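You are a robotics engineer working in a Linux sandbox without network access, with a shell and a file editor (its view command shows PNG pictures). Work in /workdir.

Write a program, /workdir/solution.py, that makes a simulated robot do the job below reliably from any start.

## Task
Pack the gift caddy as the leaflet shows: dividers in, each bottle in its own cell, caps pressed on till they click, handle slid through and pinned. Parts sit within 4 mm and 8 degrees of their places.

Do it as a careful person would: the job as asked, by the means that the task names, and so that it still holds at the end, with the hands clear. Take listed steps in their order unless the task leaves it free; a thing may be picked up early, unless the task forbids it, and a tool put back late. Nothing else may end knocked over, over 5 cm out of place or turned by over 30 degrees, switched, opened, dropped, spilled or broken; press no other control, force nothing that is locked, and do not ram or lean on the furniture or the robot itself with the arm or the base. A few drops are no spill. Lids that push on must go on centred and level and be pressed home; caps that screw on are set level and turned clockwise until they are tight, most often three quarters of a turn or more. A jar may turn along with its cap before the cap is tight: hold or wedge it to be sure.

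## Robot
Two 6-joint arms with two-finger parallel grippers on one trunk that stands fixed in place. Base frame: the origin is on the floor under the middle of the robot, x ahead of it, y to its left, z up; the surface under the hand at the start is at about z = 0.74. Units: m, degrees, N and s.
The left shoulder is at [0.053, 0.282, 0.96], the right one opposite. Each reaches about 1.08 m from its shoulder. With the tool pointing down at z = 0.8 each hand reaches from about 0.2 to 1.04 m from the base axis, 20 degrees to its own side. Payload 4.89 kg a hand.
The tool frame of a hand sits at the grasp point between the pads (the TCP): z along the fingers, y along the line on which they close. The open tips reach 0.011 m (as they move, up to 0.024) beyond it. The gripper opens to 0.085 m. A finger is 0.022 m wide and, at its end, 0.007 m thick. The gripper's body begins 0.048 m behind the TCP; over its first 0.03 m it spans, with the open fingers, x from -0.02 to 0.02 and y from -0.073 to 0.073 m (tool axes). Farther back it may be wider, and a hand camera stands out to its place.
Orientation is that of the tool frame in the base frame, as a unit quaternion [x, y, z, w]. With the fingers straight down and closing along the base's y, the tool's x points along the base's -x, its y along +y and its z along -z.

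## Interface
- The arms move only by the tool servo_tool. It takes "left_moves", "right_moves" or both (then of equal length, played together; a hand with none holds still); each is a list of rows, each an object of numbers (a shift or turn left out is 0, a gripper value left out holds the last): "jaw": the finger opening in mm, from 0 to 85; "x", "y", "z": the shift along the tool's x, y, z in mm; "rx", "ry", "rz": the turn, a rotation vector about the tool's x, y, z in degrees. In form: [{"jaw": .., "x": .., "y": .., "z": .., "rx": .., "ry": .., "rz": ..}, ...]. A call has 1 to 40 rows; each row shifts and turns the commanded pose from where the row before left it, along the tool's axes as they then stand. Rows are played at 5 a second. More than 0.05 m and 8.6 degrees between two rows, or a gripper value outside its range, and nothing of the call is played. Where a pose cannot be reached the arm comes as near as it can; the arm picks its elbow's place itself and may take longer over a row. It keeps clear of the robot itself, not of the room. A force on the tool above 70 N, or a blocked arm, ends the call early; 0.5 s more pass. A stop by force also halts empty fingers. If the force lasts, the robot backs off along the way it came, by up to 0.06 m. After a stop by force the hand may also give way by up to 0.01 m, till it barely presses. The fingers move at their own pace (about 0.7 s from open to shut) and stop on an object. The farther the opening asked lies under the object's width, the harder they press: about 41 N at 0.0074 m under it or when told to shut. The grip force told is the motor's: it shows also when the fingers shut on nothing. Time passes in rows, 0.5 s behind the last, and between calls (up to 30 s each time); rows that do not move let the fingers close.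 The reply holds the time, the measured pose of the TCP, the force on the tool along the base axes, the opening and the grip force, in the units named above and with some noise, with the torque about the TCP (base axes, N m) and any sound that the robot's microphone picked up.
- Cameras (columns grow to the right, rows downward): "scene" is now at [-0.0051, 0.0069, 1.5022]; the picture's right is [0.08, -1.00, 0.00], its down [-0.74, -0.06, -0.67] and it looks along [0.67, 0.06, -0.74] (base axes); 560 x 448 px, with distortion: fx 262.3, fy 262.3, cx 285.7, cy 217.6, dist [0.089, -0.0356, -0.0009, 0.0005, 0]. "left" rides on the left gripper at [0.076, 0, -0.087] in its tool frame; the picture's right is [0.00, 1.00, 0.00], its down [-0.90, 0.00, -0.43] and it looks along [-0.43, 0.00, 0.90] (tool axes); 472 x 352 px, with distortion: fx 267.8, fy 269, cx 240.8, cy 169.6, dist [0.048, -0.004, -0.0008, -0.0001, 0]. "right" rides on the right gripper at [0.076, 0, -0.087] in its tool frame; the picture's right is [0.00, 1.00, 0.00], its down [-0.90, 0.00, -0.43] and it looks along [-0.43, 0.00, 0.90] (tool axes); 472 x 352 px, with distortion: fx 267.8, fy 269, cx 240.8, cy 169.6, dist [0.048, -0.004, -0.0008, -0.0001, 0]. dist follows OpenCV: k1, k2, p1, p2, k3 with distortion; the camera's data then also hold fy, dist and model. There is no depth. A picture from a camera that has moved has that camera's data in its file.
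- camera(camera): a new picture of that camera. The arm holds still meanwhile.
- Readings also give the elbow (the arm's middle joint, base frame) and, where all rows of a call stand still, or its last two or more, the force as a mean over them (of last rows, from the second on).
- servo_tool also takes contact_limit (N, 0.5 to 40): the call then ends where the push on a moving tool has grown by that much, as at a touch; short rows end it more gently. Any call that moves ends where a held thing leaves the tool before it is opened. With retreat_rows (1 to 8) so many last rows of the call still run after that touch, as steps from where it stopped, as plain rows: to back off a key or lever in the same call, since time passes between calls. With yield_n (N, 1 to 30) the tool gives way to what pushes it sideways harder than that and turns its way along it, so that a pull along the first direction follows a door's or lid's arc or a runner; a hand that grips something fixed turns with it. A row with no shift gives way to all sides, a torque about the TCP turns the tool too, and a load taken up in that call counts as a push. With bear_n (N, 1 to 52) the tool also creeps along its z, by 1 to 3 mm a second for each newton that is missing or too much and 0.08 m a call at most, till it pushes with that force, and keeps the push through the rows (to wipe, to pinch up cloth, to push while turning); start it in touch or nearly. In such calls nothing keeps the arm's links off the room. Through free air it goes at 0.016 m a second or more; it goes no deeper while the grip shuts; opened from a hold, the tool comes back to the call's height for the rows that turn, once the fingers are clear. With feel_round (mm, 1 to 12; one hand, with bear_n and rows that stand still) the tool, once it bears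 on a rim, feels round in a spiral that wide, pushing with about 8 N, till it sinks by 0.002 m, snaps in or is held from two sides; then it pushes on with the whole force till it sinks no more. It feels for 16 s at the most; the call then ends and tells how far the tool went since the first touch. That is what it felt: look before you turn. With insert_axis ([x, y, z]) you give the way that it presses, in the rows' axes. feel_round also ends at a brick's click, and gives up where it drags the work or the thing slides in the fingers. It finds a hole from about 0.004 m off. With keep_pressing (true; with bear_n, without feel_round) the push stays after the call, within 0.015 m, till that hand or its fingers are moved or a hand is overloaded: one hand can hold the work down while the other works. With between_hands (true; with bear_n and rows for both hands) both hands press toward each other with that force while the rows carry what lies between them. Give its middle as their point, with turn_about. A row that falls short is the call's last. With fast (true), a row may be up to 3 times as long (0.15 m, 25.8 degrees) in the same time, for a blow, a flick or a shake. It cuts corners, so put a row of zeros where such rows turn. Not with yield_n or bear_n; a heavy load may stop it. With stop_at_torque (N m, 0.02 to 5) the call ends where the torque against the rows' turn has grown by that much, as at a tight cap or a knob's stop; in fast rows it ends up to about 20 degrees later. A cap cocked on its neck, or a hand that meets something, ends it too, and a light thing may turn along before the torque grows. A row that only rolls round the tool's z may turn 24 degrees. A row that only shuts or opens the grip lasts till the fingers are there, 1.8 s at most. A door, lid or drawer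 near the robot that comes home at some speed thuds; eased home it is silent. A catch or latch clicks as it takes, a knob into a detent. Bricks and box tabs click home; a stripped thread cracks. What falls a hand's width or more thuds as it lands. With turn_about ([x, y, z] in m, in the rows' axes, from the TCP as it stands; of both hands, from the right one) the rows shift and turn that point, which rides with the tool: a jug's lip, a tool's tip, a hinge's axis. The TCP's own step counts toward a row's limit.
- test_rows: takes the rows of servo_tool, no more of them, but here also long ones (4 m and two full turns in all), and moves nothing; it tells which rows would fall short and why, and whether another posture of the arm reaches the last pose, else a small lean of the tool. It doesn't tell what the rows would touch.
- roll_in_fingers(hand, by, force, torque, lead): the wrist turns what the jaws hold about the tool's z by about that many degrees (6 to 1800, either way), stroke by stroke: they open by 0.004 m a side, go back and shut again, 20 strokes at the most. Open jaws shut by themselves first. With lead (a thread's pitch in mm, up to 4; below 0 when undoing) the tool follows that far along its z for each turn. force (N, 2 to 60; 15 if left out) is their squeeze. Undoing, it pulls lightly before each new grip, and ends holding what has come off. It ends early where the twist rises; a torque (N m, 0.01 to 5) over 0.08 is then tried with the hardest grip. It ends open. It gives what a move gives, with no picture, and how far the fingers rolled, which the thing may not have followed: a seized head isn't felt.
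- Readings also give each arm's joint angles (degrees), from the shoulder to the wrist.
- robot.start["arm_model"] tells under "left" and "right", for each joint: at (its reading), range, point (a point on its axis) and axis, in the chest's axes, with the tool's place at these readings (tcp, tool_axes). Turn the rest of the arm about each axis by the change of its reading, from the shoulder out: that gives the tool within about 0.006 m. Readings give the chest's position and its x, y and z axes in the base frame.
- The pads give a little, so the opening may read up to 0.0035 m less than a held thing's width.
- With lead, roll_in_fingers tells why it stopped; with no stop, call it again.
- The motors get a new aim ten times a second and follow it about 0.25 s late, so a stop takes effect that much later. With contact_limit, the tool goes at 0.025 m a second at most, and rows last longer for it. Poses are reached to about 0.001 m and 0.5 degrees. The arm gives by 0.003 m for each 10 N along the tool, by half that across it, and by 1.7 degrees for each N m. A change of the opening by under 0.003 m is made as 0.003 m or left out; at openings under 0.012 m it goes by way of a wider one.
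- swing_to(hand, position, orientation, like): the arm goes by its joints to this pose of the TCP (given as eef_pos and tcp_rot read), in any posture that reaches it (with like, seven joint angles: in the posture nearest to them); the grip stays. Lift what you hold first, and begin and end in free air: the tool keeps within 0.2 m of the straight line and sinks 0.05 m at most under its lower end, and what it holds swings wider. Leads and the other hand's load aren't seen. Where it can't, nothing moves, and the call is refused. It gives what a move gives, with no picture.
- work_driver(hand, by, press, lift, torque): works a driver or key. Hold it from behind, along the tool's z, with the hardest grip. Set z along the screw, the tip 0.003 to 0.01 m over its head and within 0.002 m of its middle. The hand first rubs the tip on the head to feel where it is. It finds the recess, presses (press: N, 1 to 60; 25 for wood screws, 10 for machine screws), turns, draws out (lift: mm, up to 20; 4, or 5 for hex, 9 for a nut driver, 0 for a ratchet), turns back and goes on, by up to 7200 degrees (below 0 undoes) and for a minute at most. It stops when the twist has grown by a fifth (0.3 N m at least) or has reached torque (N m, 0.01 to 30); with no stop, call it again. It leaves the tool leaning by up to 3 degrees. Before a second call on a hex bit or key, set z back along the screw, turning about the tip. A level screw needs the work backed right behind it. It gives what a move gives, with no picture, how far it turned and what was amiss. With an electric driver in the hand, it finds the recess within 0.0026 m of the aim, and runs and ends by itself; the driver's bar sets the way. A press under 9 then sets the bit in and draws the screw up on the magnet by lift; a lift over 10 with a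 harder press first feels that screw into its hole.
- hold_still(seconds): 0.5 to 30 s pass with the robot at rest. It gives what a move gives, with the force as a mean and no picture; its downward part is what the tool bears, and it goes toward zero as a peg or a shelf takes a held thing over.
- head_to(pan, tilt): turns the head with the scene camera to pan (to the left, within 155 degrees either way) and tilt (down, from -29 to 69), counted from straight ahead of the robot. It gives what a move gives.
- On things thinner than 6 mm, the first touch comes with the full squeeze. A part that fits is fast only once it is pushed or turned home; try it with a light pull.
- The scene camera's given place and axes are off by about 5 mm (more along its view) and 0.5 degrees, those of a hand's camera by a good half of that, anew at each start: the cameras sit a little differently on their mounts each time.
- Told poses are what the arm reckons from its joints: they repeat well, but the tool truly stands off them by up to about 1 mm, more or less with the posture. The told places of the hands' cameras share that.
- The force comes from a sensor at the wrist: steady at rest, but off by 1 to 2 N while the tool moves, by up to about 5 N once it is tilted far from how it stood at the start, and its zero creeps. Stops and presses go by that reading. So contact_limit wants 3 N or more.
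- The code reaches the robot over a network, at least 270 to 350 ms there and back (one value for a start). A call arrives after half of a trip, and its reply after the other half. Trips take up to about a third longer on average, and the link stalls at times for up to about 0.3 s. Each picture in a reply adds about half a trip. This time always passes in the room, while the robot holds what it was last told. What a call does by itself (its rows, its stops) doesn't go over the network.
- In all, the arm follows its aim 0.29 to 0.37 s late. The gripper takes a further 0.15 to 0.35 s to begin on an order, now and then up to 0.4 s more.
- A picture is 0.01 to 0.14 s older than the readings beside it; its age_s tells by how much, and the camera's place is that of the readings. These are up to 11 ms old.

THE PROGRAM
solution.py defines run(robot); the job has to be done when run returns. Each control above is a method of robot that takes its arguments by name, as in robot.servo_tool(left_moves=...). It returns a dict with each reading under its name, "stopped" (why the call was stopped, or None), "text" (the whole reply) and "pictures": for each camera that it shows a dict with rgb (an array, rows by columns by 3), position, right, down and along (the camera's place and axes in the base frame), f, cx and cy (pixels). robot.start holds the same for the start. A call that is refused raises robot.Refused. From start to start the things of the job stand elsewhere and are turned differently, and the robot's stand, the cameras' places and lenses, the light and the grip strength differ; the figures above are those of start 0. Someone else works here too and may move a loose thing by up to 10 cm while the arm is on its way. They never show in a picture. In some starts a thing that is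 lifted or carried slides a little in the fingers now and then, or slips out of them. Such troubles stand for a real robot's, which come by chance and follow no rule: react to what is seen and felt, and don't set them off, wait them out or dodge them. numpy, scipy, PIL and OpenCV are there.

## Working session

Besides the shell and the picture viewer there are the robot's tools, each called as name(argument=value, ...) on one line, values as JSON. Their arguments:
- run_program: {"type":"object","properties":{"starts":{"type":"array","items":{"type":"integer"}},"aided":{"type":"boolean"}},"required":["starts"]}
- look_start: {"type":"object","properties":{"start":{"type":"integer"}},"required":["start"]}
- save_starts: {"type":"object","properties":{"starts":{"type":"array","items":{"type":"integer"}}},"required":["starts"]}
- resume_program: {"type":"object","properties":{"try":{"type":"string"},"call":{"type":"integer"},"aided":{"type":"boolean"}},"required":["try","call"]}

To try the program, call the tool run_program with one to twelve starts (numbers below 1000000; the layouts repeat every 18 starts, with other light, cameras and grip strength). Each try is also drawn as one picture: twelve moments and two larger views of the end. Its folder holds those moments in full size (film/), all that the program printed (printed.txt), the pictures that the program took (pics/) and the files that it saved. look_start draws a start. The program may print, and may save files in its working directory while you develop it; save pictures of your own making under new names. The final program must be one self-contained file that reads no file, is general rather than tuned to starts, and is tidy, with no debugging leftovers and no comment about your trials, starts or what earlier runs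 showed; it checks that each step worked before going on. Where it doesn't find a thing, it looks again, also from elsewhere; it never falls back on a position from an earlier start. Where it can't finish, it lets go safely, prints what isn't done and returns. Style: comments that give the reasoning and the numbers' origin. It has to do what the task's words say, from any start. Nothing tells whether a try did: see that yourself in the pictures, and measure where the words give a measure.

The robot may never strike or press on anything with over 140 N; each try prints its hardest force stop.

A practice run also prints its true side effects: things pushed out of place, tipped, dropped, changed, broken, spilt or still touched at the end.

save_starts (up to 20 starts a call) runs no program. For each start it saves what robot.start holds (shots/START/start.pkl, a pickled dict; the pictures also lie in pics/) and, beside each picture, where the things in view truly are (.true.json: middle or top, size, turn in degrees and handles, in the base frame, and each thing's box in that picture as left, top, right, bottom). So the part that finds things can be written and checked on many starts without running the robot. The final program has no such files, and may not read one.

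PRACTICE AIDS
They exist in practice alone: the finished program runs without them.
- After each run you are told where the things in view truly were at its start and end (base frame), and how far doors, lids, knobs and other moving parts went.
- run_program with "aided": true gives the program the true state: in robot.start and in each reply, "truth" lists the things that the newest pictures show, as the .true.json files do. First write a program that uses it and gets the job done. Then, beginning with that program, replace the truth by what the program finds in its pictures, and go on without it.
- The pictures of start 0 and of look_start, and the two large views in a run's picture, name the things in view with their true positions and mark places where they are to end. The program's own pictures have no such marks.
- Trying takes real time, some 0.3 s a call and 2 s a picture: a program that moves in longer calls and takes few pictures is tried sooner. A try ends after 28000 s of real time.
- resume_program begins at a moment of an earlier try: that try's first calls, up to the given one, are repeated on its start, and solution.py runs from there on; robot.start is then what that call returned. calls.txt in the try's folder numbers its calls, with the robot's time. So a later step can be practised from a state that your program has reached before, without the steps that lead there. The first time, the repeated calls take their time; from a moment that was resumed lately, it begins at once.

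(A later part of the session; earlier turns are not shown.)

```bash
cd /workdir && ls && wc -l src/*.py && cat src/80_job.py
```

```text
cases
dev
pics
runs
shots
solution.py
src
src_011
src_015
src_018
src_019
start0
summary.py
   97 src/10_geometry.py
  106 src/20_arm.py
  173 src/25_shapes.py
  261 src/30_camera.py
  107 src/40_survey.py
  100 src/50_hands.py
  210 src/55_parts.py
  219 src/60_scene.py
  167 src/70_workshop.py
  149 src/75_planner.py
  397 src/80_job.py
 1986 total


# ---------------------------------------------------------------------------
# Handling the parts
# ---------------------------------------------------------------------------

class Handler(Planner):

    # -- seeing

    def see_where_it_lies(self, part, view):
        """Correct a part's place from close by; tells by how much."""
        before = part.pose
        # A divider in the rack is seen edge-on, the rack itself plainly.
        anchor = part.holder or part
        fit = self.scene.fit_on_table(anchor, [view], 8.0)
        if fit.share < anchor.kind.shows:
            anchor.pose = None
            raise Failed(f"the {anchor.name} is not where it was")
        anchor.pose = fit.pose
        if anchor is not part:
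            part.pose = self.scene.fit(part, [view], (0.5, 1.5, 0, 0, 0, 1)).pose
        return max(gap(before, part.pose))

    def caddy_in(self, view, slack):
        # Height and tilt are left a little free: they take up the arm's own errors.
        fit = self.scene.fit(self.scene.caddy, [view], (slack, slack, slack / 3, 0.4, 0.4, slack / 1.5))
        return fit if fit.share > 0.55 else None

    def views_of_caddy(self, arm, watcher, slack=6.0):
        """A picture from each hand; the caddy in both ties the second to the first."""
        caddy, views = self.scene.caddy, [arm.look()]
        fit = self.caddy_in(views[0], slack)
        if fit is None:
            raise Failed("the caddy is not where it was")
        # A mere glimpse shows that it is still there, but gets its heading wrong by half a degree.
        if fit.count > 70:
            caddy.pose = fit.pose
        if watcher:
            view = watcher.look()
            view.hands.append((hand_shape(arm.jaw), arm.pose))
            fit = self.caddy_in(view, 6.0)
            if fit is not None:
                view.pose = caddy.pose @ inverse(fit.pose) @ view.pose
                views.append(view)
        return views

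    def see_load(self, arm, views):
        """Measure how the part sits in the fingers: it can shift and swing only between the pads."""
        part, pads = arm.load, arm.pose @ shift(z=reach_of_tips(arm.jaw) - 8.0)
        give, slide = 1.0 if len(views) > 1 else 0.3, 6.0 + 3.0 * self.setbacks
        near = self.scene.fit(part, views, (give, 0.3, give, 0.15, 0.15, 0.15), pads)
        # A slide in the fingers is believed only if it fits plainly better.
        far = self.scene.fit(part, views, (slide / 2, 0.3, slide, 0.3, slide, 0.3), pads, raised(part.pose, -3.0))
        fit = far if far.share > near.share + 0.2 / len(views) else near
        if fit.share < min(part.kind.shows, 0.5):
            raise Failed(f"the {part.name} has shifted in the fingers")
        part.pose = fit.pose
        note("    hold vs grip", six(arm.hold @ arm.grip.pose))  #dev

    # -- taking and leaving

    def grasp(self, arm, part, grip):
        """Look at a part from close above, then take it and lift it clear."""
        self.make_room(arm)
        for _ in range(3):
            self.travel(arm, raised(part.pose @ grip.pose, self.HOVER), jaw=grip.width + self.OPENING)
            if self.see_where_it_lies(part, arm.look()) < 4.0:
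                break
        tool = part.pose @ grip.pose
        arm.move(raised(tool, 32.0))
        if arm.feel([tool], 10.0):
            raise Failed(f"the fingers met something beside the {part.name}")
        arm.set_jaw(0.0)
        note("  grasp", six(inverse(tool) @ arm.pose), "w", round(arm.width, 1), arm.force)  #dev
        # The pads give, so the opening may read up to 3.5 mm less than the width.
        if not max(grip.width - 4.0, 0.5 * grip.width) < arm.width < grip.width + 2.0:
            arm.set_jaw(grip.width + self.OPENING)
            raise Failed(f"the fingers missed the {part.name}")
        # The pads centre the part between them; along them it stays as it stood.
        miss = (inverse(tool) @ arm.pose)[:3, 3]
        arm.load, arm.grip = part, grip
        part.holder, part.local = arm, shift(-miss[0], 0.0, -miss[2]) @ inverse(grip.pose)
        # Even the full caddy weighs less than this limit.
        if arm.feel([raised(arm.pose, 25.0)], 18.0):
            self.release(arm, None, None)
            raise Failed(f"the {part.name} is caught on something")

    def release(self, arm, holder, pose):
        part, arm.load = arm.load, None
        part.put(holder, pose)
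        arm.set_jaw(arm.grip.width + part.kind.play)

    def put_down(self, arm, pose):
        self.travel(arm, raised(pose, 20.0) @ inverse(arm.hold))
        # If the picture is of no help, the touch will do.
        with contextlib.suppress(Failed):
            self.see_load(arm, [arm.look()])
        arm.feel([raised(pose, height) @ inverse(arm.hold) for height in (10.0, -3.0)], 4.0, 2.0)
        note("  down", six(inverse(pose) @ arm.load.pose), arm.force)  #dev
        self.release(arm, None, pose)
        arm.move(raised(arm.pose, self.HOVER))

    def places_near(self, part, trouble=lambda x, y: 0.0):
        x0, y0 = part.pose[:2, 3]
        return itertools.islice(self.scene.free_places(
            part, part.kind.rest, lambda x, y, yaw: math.hypot(x - x0, y - y0) + trouble(x, y)), 1500)

    def relocate(self, part, good, places=None):
        """Carry a part to the nearest place that is `good` and that a hand can manage."""
        carrier = self.carriers(part)
        for goal in places or self.places_near(part):
            way = good(goal) and carrier(goal)
            if way:
                arm, grip, part.pose, goal = way
                note("relocate", part.name, goal[:2, 3], round(heading(goal)), arm.name)  #dev
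                self.grasp(arm, part, grip)
                self.put_down(arm, goal)
                self.see_where_it_lies(part, arm.look())
                return
        raise Failed(f"the {part.name} cannot be brought to a better place")

    def set_aside(self, arm):
        """Put the load on the table, away from the caddy: someone may have moved that by 100 mm."""
        part, caddy = arm.load, self.scene.caddy
        obstacles, berth = self.scene.obstacles(part), 0.0 if part is caddy else 300.0
        x0, y0 = caddy.pose[:2, 3]
        for goal in self.places_near(part, lambda x, y: 4.0 * max(berth - math.hypot(x - x0, y - y0), 0.0)):
            room, goal = self.best_pick(arm, part, goal, arm.grip, obstacles)
            if room > 8.0 and self.route(arm, raised(goal, 20.0) @ inverse(arm.hold)):
                note("set aside", part.name, goal[:2, 3], round(heading(goal)), arm.name)  #dev
                self.put_down(arm, goal)
                return
        raise Failed(f"there is no place for the {part.name}")

    def settle_caddy(self):
        """Unless the hands have room round the caddy as it stands, bring it to where they have."""
        scene = self.scene
        if scene.caddy.pose is None:
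            raise Failed("the caddy is not to be seen")
        if self.serves(scene.caddy.pose, {}, 6.0):
            return
        station, in_the_way = self.choose_station()
        for part in list(in_the_way):
            self.relocate(part, lambda pose: apart((CADDY, station), (part.kind.shape, pose)) > 40.0
                          and self.serves(station, {**in_the_way, part: pose}))
            del in_the_way[part]
        self.relocate(scene.caddy, lambda pose: True, [station])

    # -- packing

    def post_watcher(self, arm, part, grip):
        """Bring the other hand's camera round to the side, if it is needed and has room."""
        watcher = self.other(arm)
        if part.kind.watched:
            for pose in itertools.islice(self.lookouts(arm, part, grip), 6):
                with contextlib.suppress(Failed):
                    self.travel(watcher, pose, 85.0)
                    return watcher
            self.park(watcher)
        return None

    def align(self, arm, watcher, slack):
        """Look at the load and at what takes it; gives the tool's poses on the way in."""
        part, scene = arm.load, self.scene
        views = self.views_of_caddy(arm, watcher, slack)
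        if part.base is not scene.caddy:
            fit = scene.fit(part.base, views, (2, 2, 0.5, 0, 0, 0))
            # If hardly any of it is in sight, it is where it was measured when it went in.
            if fit.expected > 25:
                if fit.share < 0.5:
                    raise Failed(f"the {part.base.name} is not in its place")
                part.base.pose = fit.pose
        self.see_load(arm, views)
        note("  off", six(inverse(part.base.pose @ part.seat) @ part.pose))  #dev
        tools = [pose @ inverse(arm.hold) for pose in part.way_in(part.seat)]
        obstacles = scene.obstacles(part)
        if min(obstacles.gap(hand_shape(arm.jaw), tool) for tool in tools) < 0.0:
            raise Failed(f"the hand has no room to put the {part.name} in")
        return tools

    def push_home(self, arm, tools, search):
        """Slide the load from the gate through its entry; tells whether it got in."""
        part = arm.load
        inward = unit((tools[-1] - tools[-2])[:3, 3])
        tools = tools[:-1] + [shift(*(part.kind.beyond * inward)) @ tools[-1]]
        # Slowly where it enters and where it ends, so that a stop comes in time.
        steps = [3.0] + [2.0] * (len(tools) - 3) + [5.0, 2.0]
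        poses = [pose for a, b, step in zip([arm.pose] + tools, tools, steps) for pose in line(a, b, step)]
        for _ in range(5):
            before = part.short_by
            stopped = arm.play(poses, contact_limit=part.kind.push)
            note("  end", six(inverse(part.base.pose @ part.seat) @ part.pose), arm.force)  #dev
            if not stopped or part.short_by < 3.0:
                break
            poses = poses[min(range(len(poses)), key=lambda k: sum(gap(poses[k], arm.pose))):]
            # A mere graze lets it go on at the next push.
            if part.short_by > before - 1.5:
                if not search:
                    break
                search, start = False, arm.pose
                arm.play([arm.pose] * 2, bear_n=10.0, feel_round=4.0,
                         insert_axis=(inward @ arm.pose[:3, :3]).tolist())
                moved = (arm.pose - start)[:3, 3]
                poses = [shift(*(moved - inward * (moved @ inward))) @ pose for pose in poses
                         if (pose - arm.pose)[:3, 3] @ inward > 0.0] or [arm.pose]
                note("  felt", moved)  #dev
        # Far beyond its seat, it has gone past the hole.
        return -8.0 < part.short_by < part.kind.enough

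    def thread(self, arm, tools):
        """Slide the handle from the gate through both gables; tells whether its tip got into the far one."""
        part, caddy = arm.load, self.scene.caddy.pose
        if arm.feel(tools[:2], part.kind.push, 2.0):
            return False
        inward, pivot = caddy[:3, 0], caddy @ shift(-(GABLE_IN + GABLE_OUT) / 2.0, 0.0, HOLE)
        # The tapered tip finds the far hole from 2 mm off.  Each of these swings moves it 3 to 4 mm.
        swings = [(1.3, 0), (-1.3, 0), (0, 1.3), (0, -1.3), (1.2, 1.2), (-1.2, -1.2), (1.2, -1.2), (-1.2, 1.2)]
        tool, swing = tools[1], np.eye(4)
        for _ in range(24):
            before = part.short_by
            near, home = (shift(*(max(before + more, 0.0) * inward)) @ tool for more in (-5.0, part.kind.beyond))
            stopped = arm.play(line(arm.pose, near, 5.0) + line(near, home, 2.0), contact_limit=part.kind.push)
            note("  end", six(inverse(part.base.pose @ part.seat) @ part.pose), arm.force)  #dev
            stuck = part.short_by > before - 1.5
            if not stopped or part.short_by < 3.0 or stuck and (part.short_by < part.kind.enough or not swings):
                break
            # At a stop the hand gives way to the hole, which shows the better line to go on along.
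            tool = shift(*(arm.pose - tool)[:3, 3]) @ tool
            if stuck:
                undone, swing = inverse(swing), pivot @ turn(0.0, *swings.pop(0)) @ inverse(pivot)
                tool = shift(*(-5.0 * inward)) @ swing @ undone @ tool
                arm.feel([tool], part.kind.push + 1.0, 2.5)
                tool = shift(*(inward * ((arm.pose - tool)[:3, 3] @ inward))) @ tool
                stopped = part.short_by
        return part.short_by < part.kind.enough

    def see_seated(self, arm, part, watcher):
        """Measure a part that has been let go in its place; tells how far it stands proud."""
        views = self.views_of_caddy(arm, watcher)
        fit = self.scene.fit_in_seat(part, views)
        if fit.share < part.kind.shows:
            part.put(None, None)
            raise Failed(f"the {part.name} is not in its place")
        part.pose = fit.pose
        note("  seated", part.name, six(inverse(part.base.pose @ part.seat) @ part.pose))  #dev
        return part.short_by

    def press(self, arm, part, force):
        """Press a part home with the shut fingertips: in the grip the pads slide from 25 N on."""
        inward, crown = part.pose[:3, :3] @ part.kind.inward, place(part.pose, part.kind.crown)
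        # The hand keeps the attitude in which it brought the part, as that has room.
        above, tips = arm.pose, place(arm.pose, np.r_[pad(0.0, -1), pad(0.0, 1)])
        tips = tips[tips[:, 2] < tips[:, 2].min() + 8.0]
        foremost = tips[tips @ inward > (tips @ inward).max() - 1.0].mean(0)

        def at(depth):
            return shift(*(crown - foremost + depth * inward)) @ above

        arm.move(at(-40.0), jaw=0.0)
        arm.move(at(-8.0))
        rest = arm.force
        arm.feel([at(max(part.short_by, 0.0) + 4.0)], min(force, 8.0), 2.0)
        # The arm gives, so that each of these steps adds only some 4 to 8 N.
        for _ in range(14):
            pushed = (rest - arm.force) @ inward
            note("  press", round((arm.pose - at(0))[:3, 3] @ inward, 1), arm.force, arm.clicked)  #dev
            if arm.clicked or force <= 8.0 or pushed > force:
                break
            arm.feel([shift(*(2.5 * inward)) @ arm.pose], 20.0, 1.5)
        arm.move(at(-20.0), above)


# ---------------------------------------------------------------------------
# The job
# ---------------------------------------------------------------------------

class Packer(Handler):

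    ATTEMPTS = 6

    def fetch(self, part):
        """Take a part so that it can be packed, moving it or the caddy first if need be."""
        plan = self.plan(part, part.pose)
        if plan is None:
            # The full caddy weighs 13 N and is hard to hold, so it is moved only at need.
            if self.roomiest_seat(part)[0] <= 2.0:
                self.settle_caddy()
            if self.plan(part, part.pose) is None:
                self.relocate(part, lambda pose: self.plan(part, pose, 6.0))
            plan = self.plan(part, part.pose)
        if plan is None:
            raise Failed(f"no hand can pack the {part.name}")
        arm, grip, part.pose, part.seat = plan
        self.grasp(arm, part, grip)
        part.tried = True

    def reconsider(self, arm):
        """Find the way in anew for a part that was kept in the hand through a setback."""
        part = arm.load
        if self.best_seat(arm, part, arm.grip, self.scene.obstacles(part))[0] <= 2.0:
            self.settle_caddy()
        room, seat = self.best_seat(arm, part, arm.grip, self.scene.obstacles(part))
        if room <= 2.0:
            raise Failed(f"the hand has no room to put the {part.name} in")
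        part.seat = seat
        self.make_room(arm)

    def bring(self, part):
        """Put a part in; gives the hand that did it and the one that watches."""
        if part.holder in self.arms:
            self.reconsider(part.holder)
        else:
            self.fetch(part)
        arm = part.holder
        self.travel(arm, part.way_in(part.seat)[0] @ inverse(arm.hold))
        watcher = self.post_watcher(arm, part, arm.grip)
        self.insert(arm, watcher)
        return arm, watcher

    def revisit(self, part):
        """Go back over a part that is in its place already, but has not been checked or pressed."""
        _, seat, arm, grip = self.roomiest_seat(part)
        if seat is None:
            raise Failed(f"no hand can reach the {part.name}")
        part.seat = seat
        self.make_room(arm)
        self.travel(arm, raised(part.way_in(seat)[-1] @ grip.pose, self.HOVER), grip.width + part.kind.play)
        return arm, self.post_watcher(arm, part, grip)

    def pack(self, part):
        for thing in (part.base, part):
            if thing.pose is None:
                raise Failed(f"the {thing.name} is not to be seen")
        arm, watcher = self.revisit(part) if part.holder is part.base else self.bring(part)
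        proud = self.see_seated(arm, part, watcher)
        if part.kind is CAP_KIND:
            # Push fits take up to 45 N.
            self.press(arm, part, 52.0)
            if not any(arm.clicked for arm in self.arms):
                raise Failed("a cap does not click")
        else:
            if proud > 1.5 and part.kind.crown:
                self.press(arm, part, part.kind.push)
                proud = self.see_seated(arm, part, watcher)
            # The job allows 4 mm; a little is kept back for the measurement.
            if proud > 3.5:
                raise Failed(f"the {part.name} is not right home")
        part.done = True

    def clear_hands(self, keep=()):
        """Put down what is held, but for the parts to `keep`, and take both hands out of the way."""
        for arm in self.arms:
            if not self.route(arm, self.parking(arm)):
                arm.feel([raised(arm.pose, self.HOVER)], 8.0)
        for arm in self.arms:
            if arm.load and arm.load not in keep:
                self.make_room(arm)
                self.set_aside(arm)
        self.make_room(self.arms[0])
        self.park(self.arms[0])

    def persist(self, step):
        """Do a step; after each setback, look at everything anew and try again."""
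        for arm in self.arms:
            arm.clicked = False
        for self.setbacks in range(self.ATTEMPTS):
            try:
                if self.setbacks:
                    # A divider would not stand on the table.
                    self.clear_hands(keep=self.scene.dividers)
                    self.survey()
                return step()
            except (Failed, self.robot.Refused) as trouble:
                print(f"Setback: {trouble}.")
                note("TROUBLE", trouble)  #dev
                dev_look(self)  #dev
        raise Failed(f"a step failed {self.ATTEMPTS} times")

    def steps(self):
        packing = [functools.partial(self.pack, part) for part in self.scene.parts if part.base]
        # If the caddy has been moved meanwhile, it is best carried back before the bottles are in.
        return [self.survey, self.settle_caddy, *packing[:3], self.settle_caddy, *packing[3:], self.clear_hands]


def run(robot):
    packer = Packer(robot)
    try:
        for step in packer.steps():
            checkpoint(packer)  #dev
            packer.persist(step)
    except Failed as trouble:
        print(f"Giving up, as {trouble}.")
        with contextlib.suppress(Failed, robot.Refused):
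            packer.clear_hands()
    undone = [part.name for part in packer.scene.parts if part.base and not part.done]
    print("Not packed: " + ", ".join(undone) + "." if undone else "The caddy is packed.")
```

```bash
cd /workdir && diff src_019/80_job.py src/80_job.py
```

```text
28c28
<         return fit.pose if fit.share > 0.55 else None
---
>         return fit if fit.share > 0.55 else None
32,34c32,34
<         views = [arm.look()]
<         pose = self.caddy_in(views[0], slack)
<         if pose is None:
---
>         caddy, views = self.scene.caddy, [arm.look()]
>         fit = self.caddy_in(views[0], slack)
>         if fit is None:
36c36,38
<         self.scene.caddy.pose = pose
---
>         # A mere glimpse shows that it is still there, but gets its heading wrong by half a degree.
>         if fit.count > 70:
>             caddy.pose = fit.pose
40,42c42,44
<             seen = self.caddy_in(view, 6.0)
<             if seen is not None:
<                 view.pose = pose @ inverse(seen) @ view.pose
---
>             fit = self.caddy_in(view, 6.0)
>             if fit is not None:
>                 view.pose = caddy.pose @ inverse(fit.pose) @ view.pose
209,240c211,236
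<     def back_out(self, arm, tools):
<         """Take the load out the way it came, so gently that the caddy (3.5 N) stays down."""
<         for _ in range(3):
<             nearest = min(range(len(tools)), key=lambda k: sum(gap(tools[k], arm.pose)))
<             if not arm.feel(tools[max(nearest - 1, 1):0:-1], 4.0):
<                 arm.move(tools[0])
<                 return
<         part = arm.load
<         self.release(arm, None, None)
<         raise Failed(f"the {part.name} is stuck")
< 
<     def insert(self, arm, watcher):
<         part, kind = arm.load, arm.load.kind
<         gate = len(kind.way) - 1
<         for attempt in range(4):
<             tools = self.align(arm, watcher, 6.0)
<             arm.move(*tools[:2])
<             try:
<                 if not arm.feel(tools[2:gate + 1], 8.0):
<                     # At the gate a cap hides the bottle's mouth, and a second look adds nothing.
<                     # For the others it shows little of the caddy, which is given little slack.
<                     if kind is not CAP_KIND:
<                         tools = self.align(arm, watcher, 2.0)
<                     # What has to find a round hole may feel for it, once looking alone has failed.
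<                     if self.push_home(arm, tools[gate:], attempt > 0 and kind in (CAP_KIND, PIN_KIND)):
<                         self.release(arm, part.base, part.base.pose @ part.seat)
<                         arm.move(shift(*(-4.0 * part.pose[:3, :3] @ kind.inward)) @ raised(arm.pose, self.HOVER))
<                         return
<             finally:
<                 if arm.load:
<                     self.back_out(arm, tools)
<         raise Failed(f"the {part.name} does not go in")
---
>     def thread(self, arm, tools):
>         """Slide the handle from the gate through both gables; tells whether its tip got into the far one."""
>         part, caddy = arm.load, self.scene.caddy.pose
>         if arm.feel(tools[:2], part.kind.push, 2.0):
>             return False
>         inward, pivot = caddy[:3, 0], caddy @ shift(-(GABLE_IN + GABLE_OUT) / 2.0, 0.0, HOLE)
>         # The tapered tip finds the far hole from 2 mm off.  Each of these swings moves it 3 to 4 mm.
>         swings = [(1.3, 0), (-1.3, 0), (0, 1.3), (0, -1.3), (1.2, 1.2), (-1.2, -1.2), (1.2, -1.2), (-1.2, 1.2)]
>         tool, swing = tools[1], np.eye(4)
>         for _ in range(24):
>             before = part.short_by
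>             near, home = (shift(*(max(before + more, 0.0) * inward)) @ tool for more in (-5.0, part.kind.beyond))
>             stopped = arm.play(line(arm.pose, near, 5.0) + line(near, home, 2.0), contact_limit=part.kind.push)
>             note("  end", six(inverse(part.base.pose @ part.seat) @ part.pose), arm.force)  #dev
>             stuck = part.short_by > before - 1.5
>             if not stopped or part.short_by < 3.0 or stuck and (part.short_by < part.kind.enough or not swings):
>                 break
>             # At a stop the hand gives way to the hole, which shows the better line to go on along.
>             tool = shift(*(arm.pose - tool)[:3, 3]) @ tool
>             if stuck:
>                 undone, swing = inverse(swing), pivot @ turn(0.0, *swings.pop(0)) @ inverse(pivot)
>                 tool = shift(*(-5.0 * inward)) @ swing @ undone @ tool
>                 arm.feel([tool], part.kind.push + 1.0, 2.5)
>                 tool = shift(*(inward * ((arm.pose - tool)[:3, 3] @ inward))) @ tool
>                 stopped = part.short_by
>         return part.short_by < part.kind.enough
```

```bash
cd /workdir && cat src/10_geometry.py src/20_arm.py src/55_parts.py
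```

```text
import contextlib
import dataclasses
import functools
import itertools
import math

import cv2
import numpy as np
from scipy import ndimage
from scipy.linalg import block_diag
from scipy.optimize import linear_sum_assignment
from scipy.spatial import ConvexHull
from scipy.spatial.distance import cdist
from scipy.spatial.transform import Rotation

# ---------------------------------------------------------------------------
# Frames.  Lengths are in mm and angles in degrees throughout; a pose is a
# 4 x 4 matrix.
# ---------------------------------------------------------------------------

TABLE = 740.0  # height of the table top, from the robot's data sheet


def shift(x=0.0, y=0.0, z=0.0):
    pose = np.eye(4)
    pose[:3, 3] = x, y, z
    return pose


def turn(x=0.0, y=0.0, z=0.0):
    """The pose that turns by this rotation vector."""
    pose = np.eye(4)
    pose[:3, :3] = cv2.Rodrigues(np.radians([x, y, z], dtype=float))[0]
    return pose


def nudge(six):
    """The pose of a shift (first three numbers) and a turn (last three)."""
    return shift(*six[:3]) @ turn(*six[3:])


def inverse(pose):
    return np.linalg.inv(pose)


def place(pose, points):
    return np.asarray(points, float) @ pose[:3, :3].T + pose[:3, 3]


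def rotvec(pose):
    return Rotation.from_matrix(pose[:3, :3]).as_rotvec(degrees=True)


def gap(a, b):
    """How far two poses lie apart: (distance, angle)."""
    step = inverse(a) @ b
    return np.linalg.norm(step[:3, 3]), np.linalg.norm(rotvec(step))


def heading(pose):
    return math.degrees(math.atan2(pose[1, 0], pose[0, 0]))


def wrap(angle):
    return (angle + 180.0) % 360.0 - 180.0


def unit(vectors):
    return vectors / np.maximum(np.linalg.norm(vectors, axis=-1, keepdims=True), 1e-9)


def on_table(x, y, yaw=0.0, height=0.0):
    return shift(x, y, TABLE + height) @ turn(z=yaw)


def raised(pose, height):
    return shift(z=height) @ pose


def pointing_down(yaw=0.0, lean=0.0):
    """Tool attitude: fingers down, the camera on the side opposite to `yaw`.

    A positive lean swings the hand about its closing line so that the camera
    rises and comes over the fingertips.
    """
    return turn(z=yaw) @ turn(y=180.0 + lean)


def mean_pose(poses):
    pose = shift(*np.mean(poses, axis=0)[:3, 3])
    pose[:3, :3] = Rotation.from_matrix(np.array(poses)[:, :3, :3]).mean().as_matrix()
    return pose


class Failed(Exception):
    """A step that did not work; the text says which and why."""


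# ---------------------------------------------------------------------------
# The arms
# ---------------------------------------------------------------------------

class Kinematics:
    """Reach of one arm, from the joint axes that the robot tells at the start."""

    def __init__(self, start, name):
        model = start["arm_model"][name]
        chest = shift(*np.multiply(start["chest position"], 1000.0))
        chest[:3, :3] = np.transpose(start["chest axes"])
        # One of the seven listed joints is a placeholder without an axis.
        self.used = [i for i, axis in enumerate(model["axis"]) if any(axis)]
        self.zero = np.array(model["at"])[self.used]
        self.axes = unit(np.array(model["axis"])[self.used]) @ chest[:3, :3].T
        self.points = place(chest, np.array(model["point"])[self.used] * 1000.0)
        tool = shift(*np.multiply(model["tcp"], 1000.0))
        tool[:3, :3] = Rotation.from_matrix(np.transpose(model["tool_axes"])).as_matrix()
        self.tool = chest @ tool
        self.low, self.high = np.array(model["range"])[self.used].T
        # Stay clear of the stretched elbow and of the straight wrist, where a
        # small move of the tool needs a large one of the joints.
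        self.low[2] = 8.0
        self.low[4], self.high[4] = 15.0, 165.0

    def forward(self, joints):
        pose, axes, points = np.eye(4), [], []
        for axis, point, angle in zip(self.axes, self.points, joints - self.zero):
            axes.append(pose[:3, :3] @ axis)
            points.append(place(pose, point))
            step = turn(*(axis * angle))
            step[:3, 3] = point - step[:3, :3] @ point
            pose = pose @ step
        return pose @ self.tool, np.array(axes), np.array(points)

    def solve(self, goal, joints):
        """Joint angles near `joints` that put the tool at `goal`, or None."""
        joints = np.array(joints, float)
        for _ in range(30):
            pose, axes, points = self.forward(joints)
            # A turn counts as the way that it moves a point 200 mm off.
            spin = cv2.Rodrigues(goal[:3, :3] @ pose[:3, :3].T)[0].ravel()
            error = np.r_[goal[:3, 3] - pose[:3, 3], 200.0 * spin]
            if np.linalg.norm(error) < 0.5:
                return joints
            jacobian = np.r_[np.cross(axes, pose[:3, 3] - points).T, 200.0 * axes.T]
            step = np.linalg.solve(jacobian.T @ jacobian + 25.0 * np.eye(6), jacobian.T @ error)
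            joints += np.degrees(step) * min(1.0, 0.5 / np.abs(step).max())
            joints[2] = max(joints[2], 2.0)
        return None

    def posture(self, goal):
        """Joint angles for the tool at `goal`, elbow up as at the start, or None."""
        roll = swing_and_roll(self.tool, goal)[1]
        joints = self.solve(goal @ turn(z=-roll), self.zero)
        if joints is not None:
            joints[5] = wrap(joints[5] + roll * np.sign(self.axes[5] @ self.tool[:3, 2]))
        return joints

    def margin(self, joints):
        """Degrees to the nearest joint limit (below 0: out of reach)."""
        return -90.0 if joints is None else min((joints - self.low).min(), (self.high - joints).min())

    def spine(self, joints):
        """Points along the middle of the arm, the wrist's eight last, and then of the hand."""
        tool, axes, points = self.forward(joints)
        # The upper arm runs beside the forearm's plane.
        elbow = points[2] + axes[1] * ((points[1] - points[2]) @ axes[1])
        # The wrist's last two axes meet 238 mm behind the TCP.
        corner, flange, tip = place(tool, [(0, 0, -238), (0, 0, -180), (0, 0, 0)])
        links = [np.linspace(a, b, count) for a, b, count in (
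            (points[1], elbow, 8), (points[2], points[3], 8), (points[3], points[4], 4), (points[4], corner, 4))]
        return np.concatenate(links), np.linspace(flange, tip, 5)


def swing_and_roll(a, b):
    """Split the turn from a to b: a swing of the z axis, and a roll about it."""
    cross = np.cross(a[:3, 2], b[:3, 2])
    swing = unit(cross) * math.degrees(math.atan2(np.linalg.norm(cross), a[:3, 2] @ b[:3, 2]))
    return swing, heading(inverse(turn(*swing) @ a) @ b)


def line(a, b, step, long_way=False):
    """Poses from a straight to b, `step` apart (a degree counts 4 mm), slower at both ends."""
    swing, roll = swing_and_roll(a, b)
    if long_way:
        roll -= math.copysign(360.0, roll)
    way = b[:3, 3] - a[:3, 3]
    length = max(np.linalg.norm(way), 4.0 * math.hypot(np.linalg.norm(swing), roll))
    count = max(math.ceil(length / step), 1)
    shares = np.minimum((np.arange(count + 1) + 0.5) / count, 1.0)
    return [shift(*(a[:3, 3] + share * way)) @ turn(*(swing * share)) @ shift(*-a[:3, 3]) @ a
            @ turn(z=roll * share) for share in shares]


def rows_through(start, poses):
    """Rows of servo_tool that lead from `start` through these poses."""
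    rows = []
    for pose in poses:
        step = inverse(start) @ pose
        values = np.r_[step[:3, 3], rotvec(step)]
        rows.append(dict(zip(("x", "y", "z", "rx", "ry", "rz"), map(float, values))))
        start = pose
    return rows



# ---------------------------------------------------------------------------
# The parts, how they are held and where the leaflet puts them
# ---------------------------------------------------------------------------

class Grip:
    """A way to hold a part that is `width` across, with `point` lying `bite` behind the fingertips."""

    def __init__(self, point, width, bite, yaw=0.0, lean=0.0):
        self.width = width
        self.pose = shift(*point) @ pointing_down(yaw, lean) @ shift(z=bite - reach_of_tips(width))


@dataclasses.dataclass(eq=False)
class Kind:
    shape: Shape
    twins: list            # turns that leave it looking the same
    rest: np.ndarray       # how it is set down on the table
    grips: list = ()       # those with which it can be packed, the best first
    spare: list = ()       # those for moving it about, if they are others
    way: list = ()         # its poses, seen from the seat, from above the gables to just short of touching
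    entry: list = ()       # and on from there, to where it is let go
    beyond: float = 2.5    # how much farther the hand aims, to be sure of the end
    enough: float = 4.0    # if it sticks this near to the seat, it is in
    play: float = 8.0      # how much wider the jaws open to let go
    push: float = 8.0      # N at which a push on the way in is given up
    watched: bool = False  # its own hand's camera sees it end-on, so the other must help
    crown: tuple = None    # where a fingertip may press it home
    shows: float = 0.6     # the least share of its edges that a picture of it shows

    @property
    def inward(self):
        """The direction in which it goes home, in its own frame."""
        return unit((self.entry[-1] - self.entry[-2])[:3, 3])

    def has_heading(self, pose):
        """Whether a turn on the table would show: on a round thing that stands, it does not."""
        return self.twins is not ALL_ROUND or bool(abs(pose[2, 2]) < 0.9)


def heights(*levels):
    return [shift(z=level) for level in levels]


def corner_first(x, z, tilt):
    """A short divider whose foremost lower corner lies so far from its place."""
    return shift(44.0 + x, 0.0, z) @ turn(y=tilt) @ shift(x=-44.0)


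def cap_grip(lean):
    """The pads, with their round corners, reach to 2.5 mm above the cap's rim."""
    angle = math.radians(abs(lean))
    return Grip((0, 0, 14), 25, 3.5 + (8.0 - 7.5 * math.sin(angle)) / math.cos(angle), 0, lean)


HALF_TURNS = [np.eye(4), turn(z=180.0)]
ALL_ROUND = [turn(z=yaw) for yaw in range(0, 360, 15)]
LEANS = (0, 8, -8, 16, -16, 25, -25, 35, -35)

# The caddy is carried by the top of a gable.
CADDY_KIND = Kind(CADDY, [np.eye(4)], np.eye(4), play=16.0, spare=[
    Grip((end * 73.0, 0, GABLE_TOP), 10, 24, yaw, lean)
    for lean in (0, 15, -15, 30) for end in (-1, 1) for yaw in (-90, 90)])
RACK_KIND = Kind(RACK, HALF_TURNS, np.eye(4))

# The hand is wider than the room between the gables.  These grips come from a search
# for the most clearance in the shapes above: the long divider is held near one end, so
# that the camera passes over the gable, and the short ones with the hand leaning out
# over the wall, where the gables are narrow.  Held firmly, they cannot be taken right
# down, and slide the last 10 mm in their grooves.
# The long divider has only 1 mm to spare between the gables; turned by 20 degrees, it has 4.
LONG_KIND = Kind(LONG_DIVIDER, HALF_TURNS, np.eye(4), [Grip((43, 0, 40), 4, 11, 180, 14)],
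                 way=[shift(z=z) @ turn(z=20) for z in (172, 85, 58)] + heights(54),
                 entry=heights(42, 15, 10), beyond=0.0, enough=20.0, play=6.0, watched=True,
                 crown=(43, 0, DIVIDER_HEIGHT), shows=0.45)
# A short one has half a millimetre between the walls: one corner goes in first and finds its wall.
SHORT_KIND = Kind(SHORT_DIVIDER, HALF_TURNS, np.eye(4), [Grip((-23, 0, 40), 4, 9, 180, 43)],
                  way=[corner_first(-3, z, 10) for z in (172, 80, 57)],
                  entry=[corner_first(*step) for step in (
                      (-3, 45, 10), (0.8, 44, 10), (1, 42, 3), (0.6, 38, 0), (0.6, 15, 0), (0.6, 10, 0))],
                  beyond=0.0, enough=20.0, play=6.0, watched=True, crown=(-23, 0, DIVIDER_HEIGHT))
# A bottle that has fallen over is stood up by its body, with the hand leaning 45 degrees.
NECK_GRIPS = [Grip((0, 0, 114), 18, 11, 0, lean) for lean in LEANS]
BOTTLE_KIND = Kind(BOTTLE, ALL_ROUND, np.eye(4), NECK_GRIPS,
                   NECK_GRIPS + [Grip((0, 0, 58), 40, 12, 0, lean) for lean in (45, -45)],
                   way=heights(180, 110, 105, 57), entry=heights(41, 5, 0), enough=12.0, shows=0.5)
BOTTLE_LYING = shift(-48, 0, 20) @ turn(y=90)
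# A cap is first held 25 mm to the far side, where it does not hide the bottle's mouth.
# It comes to rest 3 mm short of its click; caught on the mouth, it would be 15 mm short.
CAP_KIND = Kind(CAP, ALL_ROUND, np.eye(4), [cap_grip(lean) for lean in LEANS],
                way=[shift(25, 0, 64)] + heights(62, 24), entry=heights(12, 5, 0), enough=8.0, play=6.0,
                crown=(0, 0, CAP_HEIGHT))
# Leaning back a little, the camera sees along the handle to the caddy.  In both gables and
# the hand at once the handle may bind; with 5 mm of its tip in the far one, it can be let go
# and pushed on.  The full caddy (13 N) would tip at 7 N.
HANDLE_KIND = Kind(HANDLE, [np.eye(4), turn(x=180.0)], shift(z=8),
                   [Grip((-91, 0, 0), 32, 3, 0, lean) for lean in (-15, -25, -5)],
                   [Grip((x, 0, 0), 16, 3.5, yaw, lean)
                    for lean in (0, 20, -20) for x in (-10, -50, 30) for yaw in (0, 180)],
                   way=[shift(-200, 0, 35), shift(x=-195), shift(x=-183)],
                   entry=[shift(x=x) for x in (-167, -5, 0)],
                   enough=27.0, push=5.0, watched=True, crown=(-100, 0, 0))
# Leaning 45 degrees, the hand takes the pin lying and sets it upright.  With the pads on the
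# whole length of its head it cannot swing; held farther back, it can go in from over the gable.
# Close beside something, it can still be taken by its ends.  Its brass flanks mirror the table.
PIN_KIND = Kind(PIN, [turn(x=roll) for roll in range(0, 360, 15)], shift(z=9),
                [Grip((x, 0, 0), 18, 1, 180, 45) for x in (-13, -19)],
                [Grip((-19, 0, 0), 18, 4, yaw, lean) for lean in (0, 20, -20) for yaw in (0, 180)]
                + [Grip((0, 0, 0), 52, 5, yaw) for yaw in (-90, 90)],
                way=[shift(x=x) for x in (-50, -35, -27)], entry=[shift(x=x) for x in (-11, -5, 0)],
                watched=True, crown=(-26, 0, 0), shows=0.5)


@dataclasses.dataclass(eq=False)
class Part:
    name: str
    kind: Kind
    base: "Part" = None       # the part that takes it
    seat: np.ndarray = None   # its place in that part's frame
    holder: object = None     # the hand or the part that carries it now; None is the table
    local: np.ndarray = None  # its pose in the holder's frame; None while it is not found
    tried: bool = False       # it has been taken up to be packed
    done: bool = False

    @property
    def pose(self):
        if self.holder is None or self.local is None:
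            return self.local
        return None if self.holder.pose is None else self.holder.pose @ self.local

    @pose.setter
    def pose(self, pose):
        self.local = pose if self.holder is None or pose is None else inverse(self.holder.pose) @ pose

    def put(self, holder, pose):
        self.holder = holder
        self.pose = pose

    def rides_on(self, other):
        return self is other or isinstance(self.holder, Part) and self.holder.rides_on(other)

    @property
    def body(self):
        return self.kind.shape, self.pose

    @property
    def short_by(self):
        """How far it has still to go to its seat."""
        return (inverse(self.pose) @ self.base.pose @ self.seat)[:3, 3] @ self.kind.inward

    def way_in(self, seat):
        """Its poses on the way in and through the entry."""
        way = [seat @ offset for offset in self.kind.way + self.kind.entry]
        if self.kind is BOTTLE_KIND:
            # The end cells leave 2 mm to the gables, so their bottles come in 7 mm from them.
            way[:2] = [shift(x=-0.15 * seat[0, 3]) @ pose for pose in way[:2]]
        return [self.base.pose @ pose for pose in way]


# The bottles' cells as the leaflet shows them, back row first, and the hue of each label
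# as label_votes measures it.
CELLS = {"blue": (-46.0, 23.2), "green": (0.0, 23.2), "white": (46.0, 23.2),
         "purple": (-46.0, -23.2), "red": (0.0, -23.2), "yellow": (46.0, -23.2)}
HUES = {"blue": -132.0, "green": 168.0, "purple": -70.0, "red": 32.0, "yellow": 86.0}


def surface_colours(pose, points, normals, views, others, grazing=0.3):
    """The colours at these points of a thing, wherever a view faces them more than grazing."""
    points, normals = place(pose, points), normals @ pose[:3, :3].T
    colours = [np.zeros((0, 3))]
    for view in views:
        facing = points[(unit(view.eye - points) * normals).sum(1) > grazing]
        facing = facing[view.sees(facing, others)]
        if len(facing):
            colours.append(sample(view.colour, view.project(facing)))
    return np.concatenate(colours)


def label_votes(pose, views, others):
    """For each of CELLS, the share of a bottle's label that speaks for this colour."""
    points = np.array(lathe(*[(20, z) for z in range(18, 66, 6)], sides=36))
    red, green, blue = np.log(surface_colours(pose, points, unit(points * (1, 1, 0)), views, others) + 10.0).T
    # A glaring picture makes a colour paler, but leaves its hue.  Tinted white stays under 0.2.
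    chroma = (red - green) / math.sqrt(2.0) + 1j * (red + green - 2.0 * blue) / math.sqrt(6.0)
    hues, count = np.angle(chroma[np.abs(chroma) > 0.2], deg=True), len(chroma) + 20.0
    # Up to half of any label is a white panel.
    white = (len(chroma) - len(hues)) / count - 0.55
    return [np.sum(np.abs(wrap(hues - HUES[name])) < 22.0) / count if name in HUES else white for name in CELLS]


def stands_dark(shape, pose, views, green, others=()):
    """Whether a divider, darker than `green`, stands here; by its edges alone, an empty slot would pass."""
    end = shape.corners[:, 0].max() - 4.0
    points = np.array(box(np.linspace(-end, end, 24), (-2, 2), range(28, 43, 3)))
    colours = surface_colours(pose, points, unit(points * (0, 1, 0)), views, others, 0.12)
    # An empty slot darkens up to 0.6 of the points, a short divider 0.75 of the long one's.
    return np.sum(colours[:, 1] < green) > 0.85 * len(colours)


def label_in_front(pose, views, others):
    """Whether the caddy's red label is on the -y side of this pose (None: not seen)."""
    votes = []
    for side in (-1.0, 1.0):
        points = np.array(box(range(-42, 43, 4), (side * 50.5,), range(15, 47, 4)))
        colours = surface_colours(pose, points, np.tile((0, side, 0), (len(points), 1)), views, others)
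        if len(colours) > 40:
            # Green over red is about 0.45 on the label and 0.72 on the wood.
            votes.append((np.median(colours[:, 1] / (colours[:, 0] + 1.0)) - 0.6) * side)
    return sum(votes) > 0.0 if abs(sum(votes)) > 0.06 else None
```

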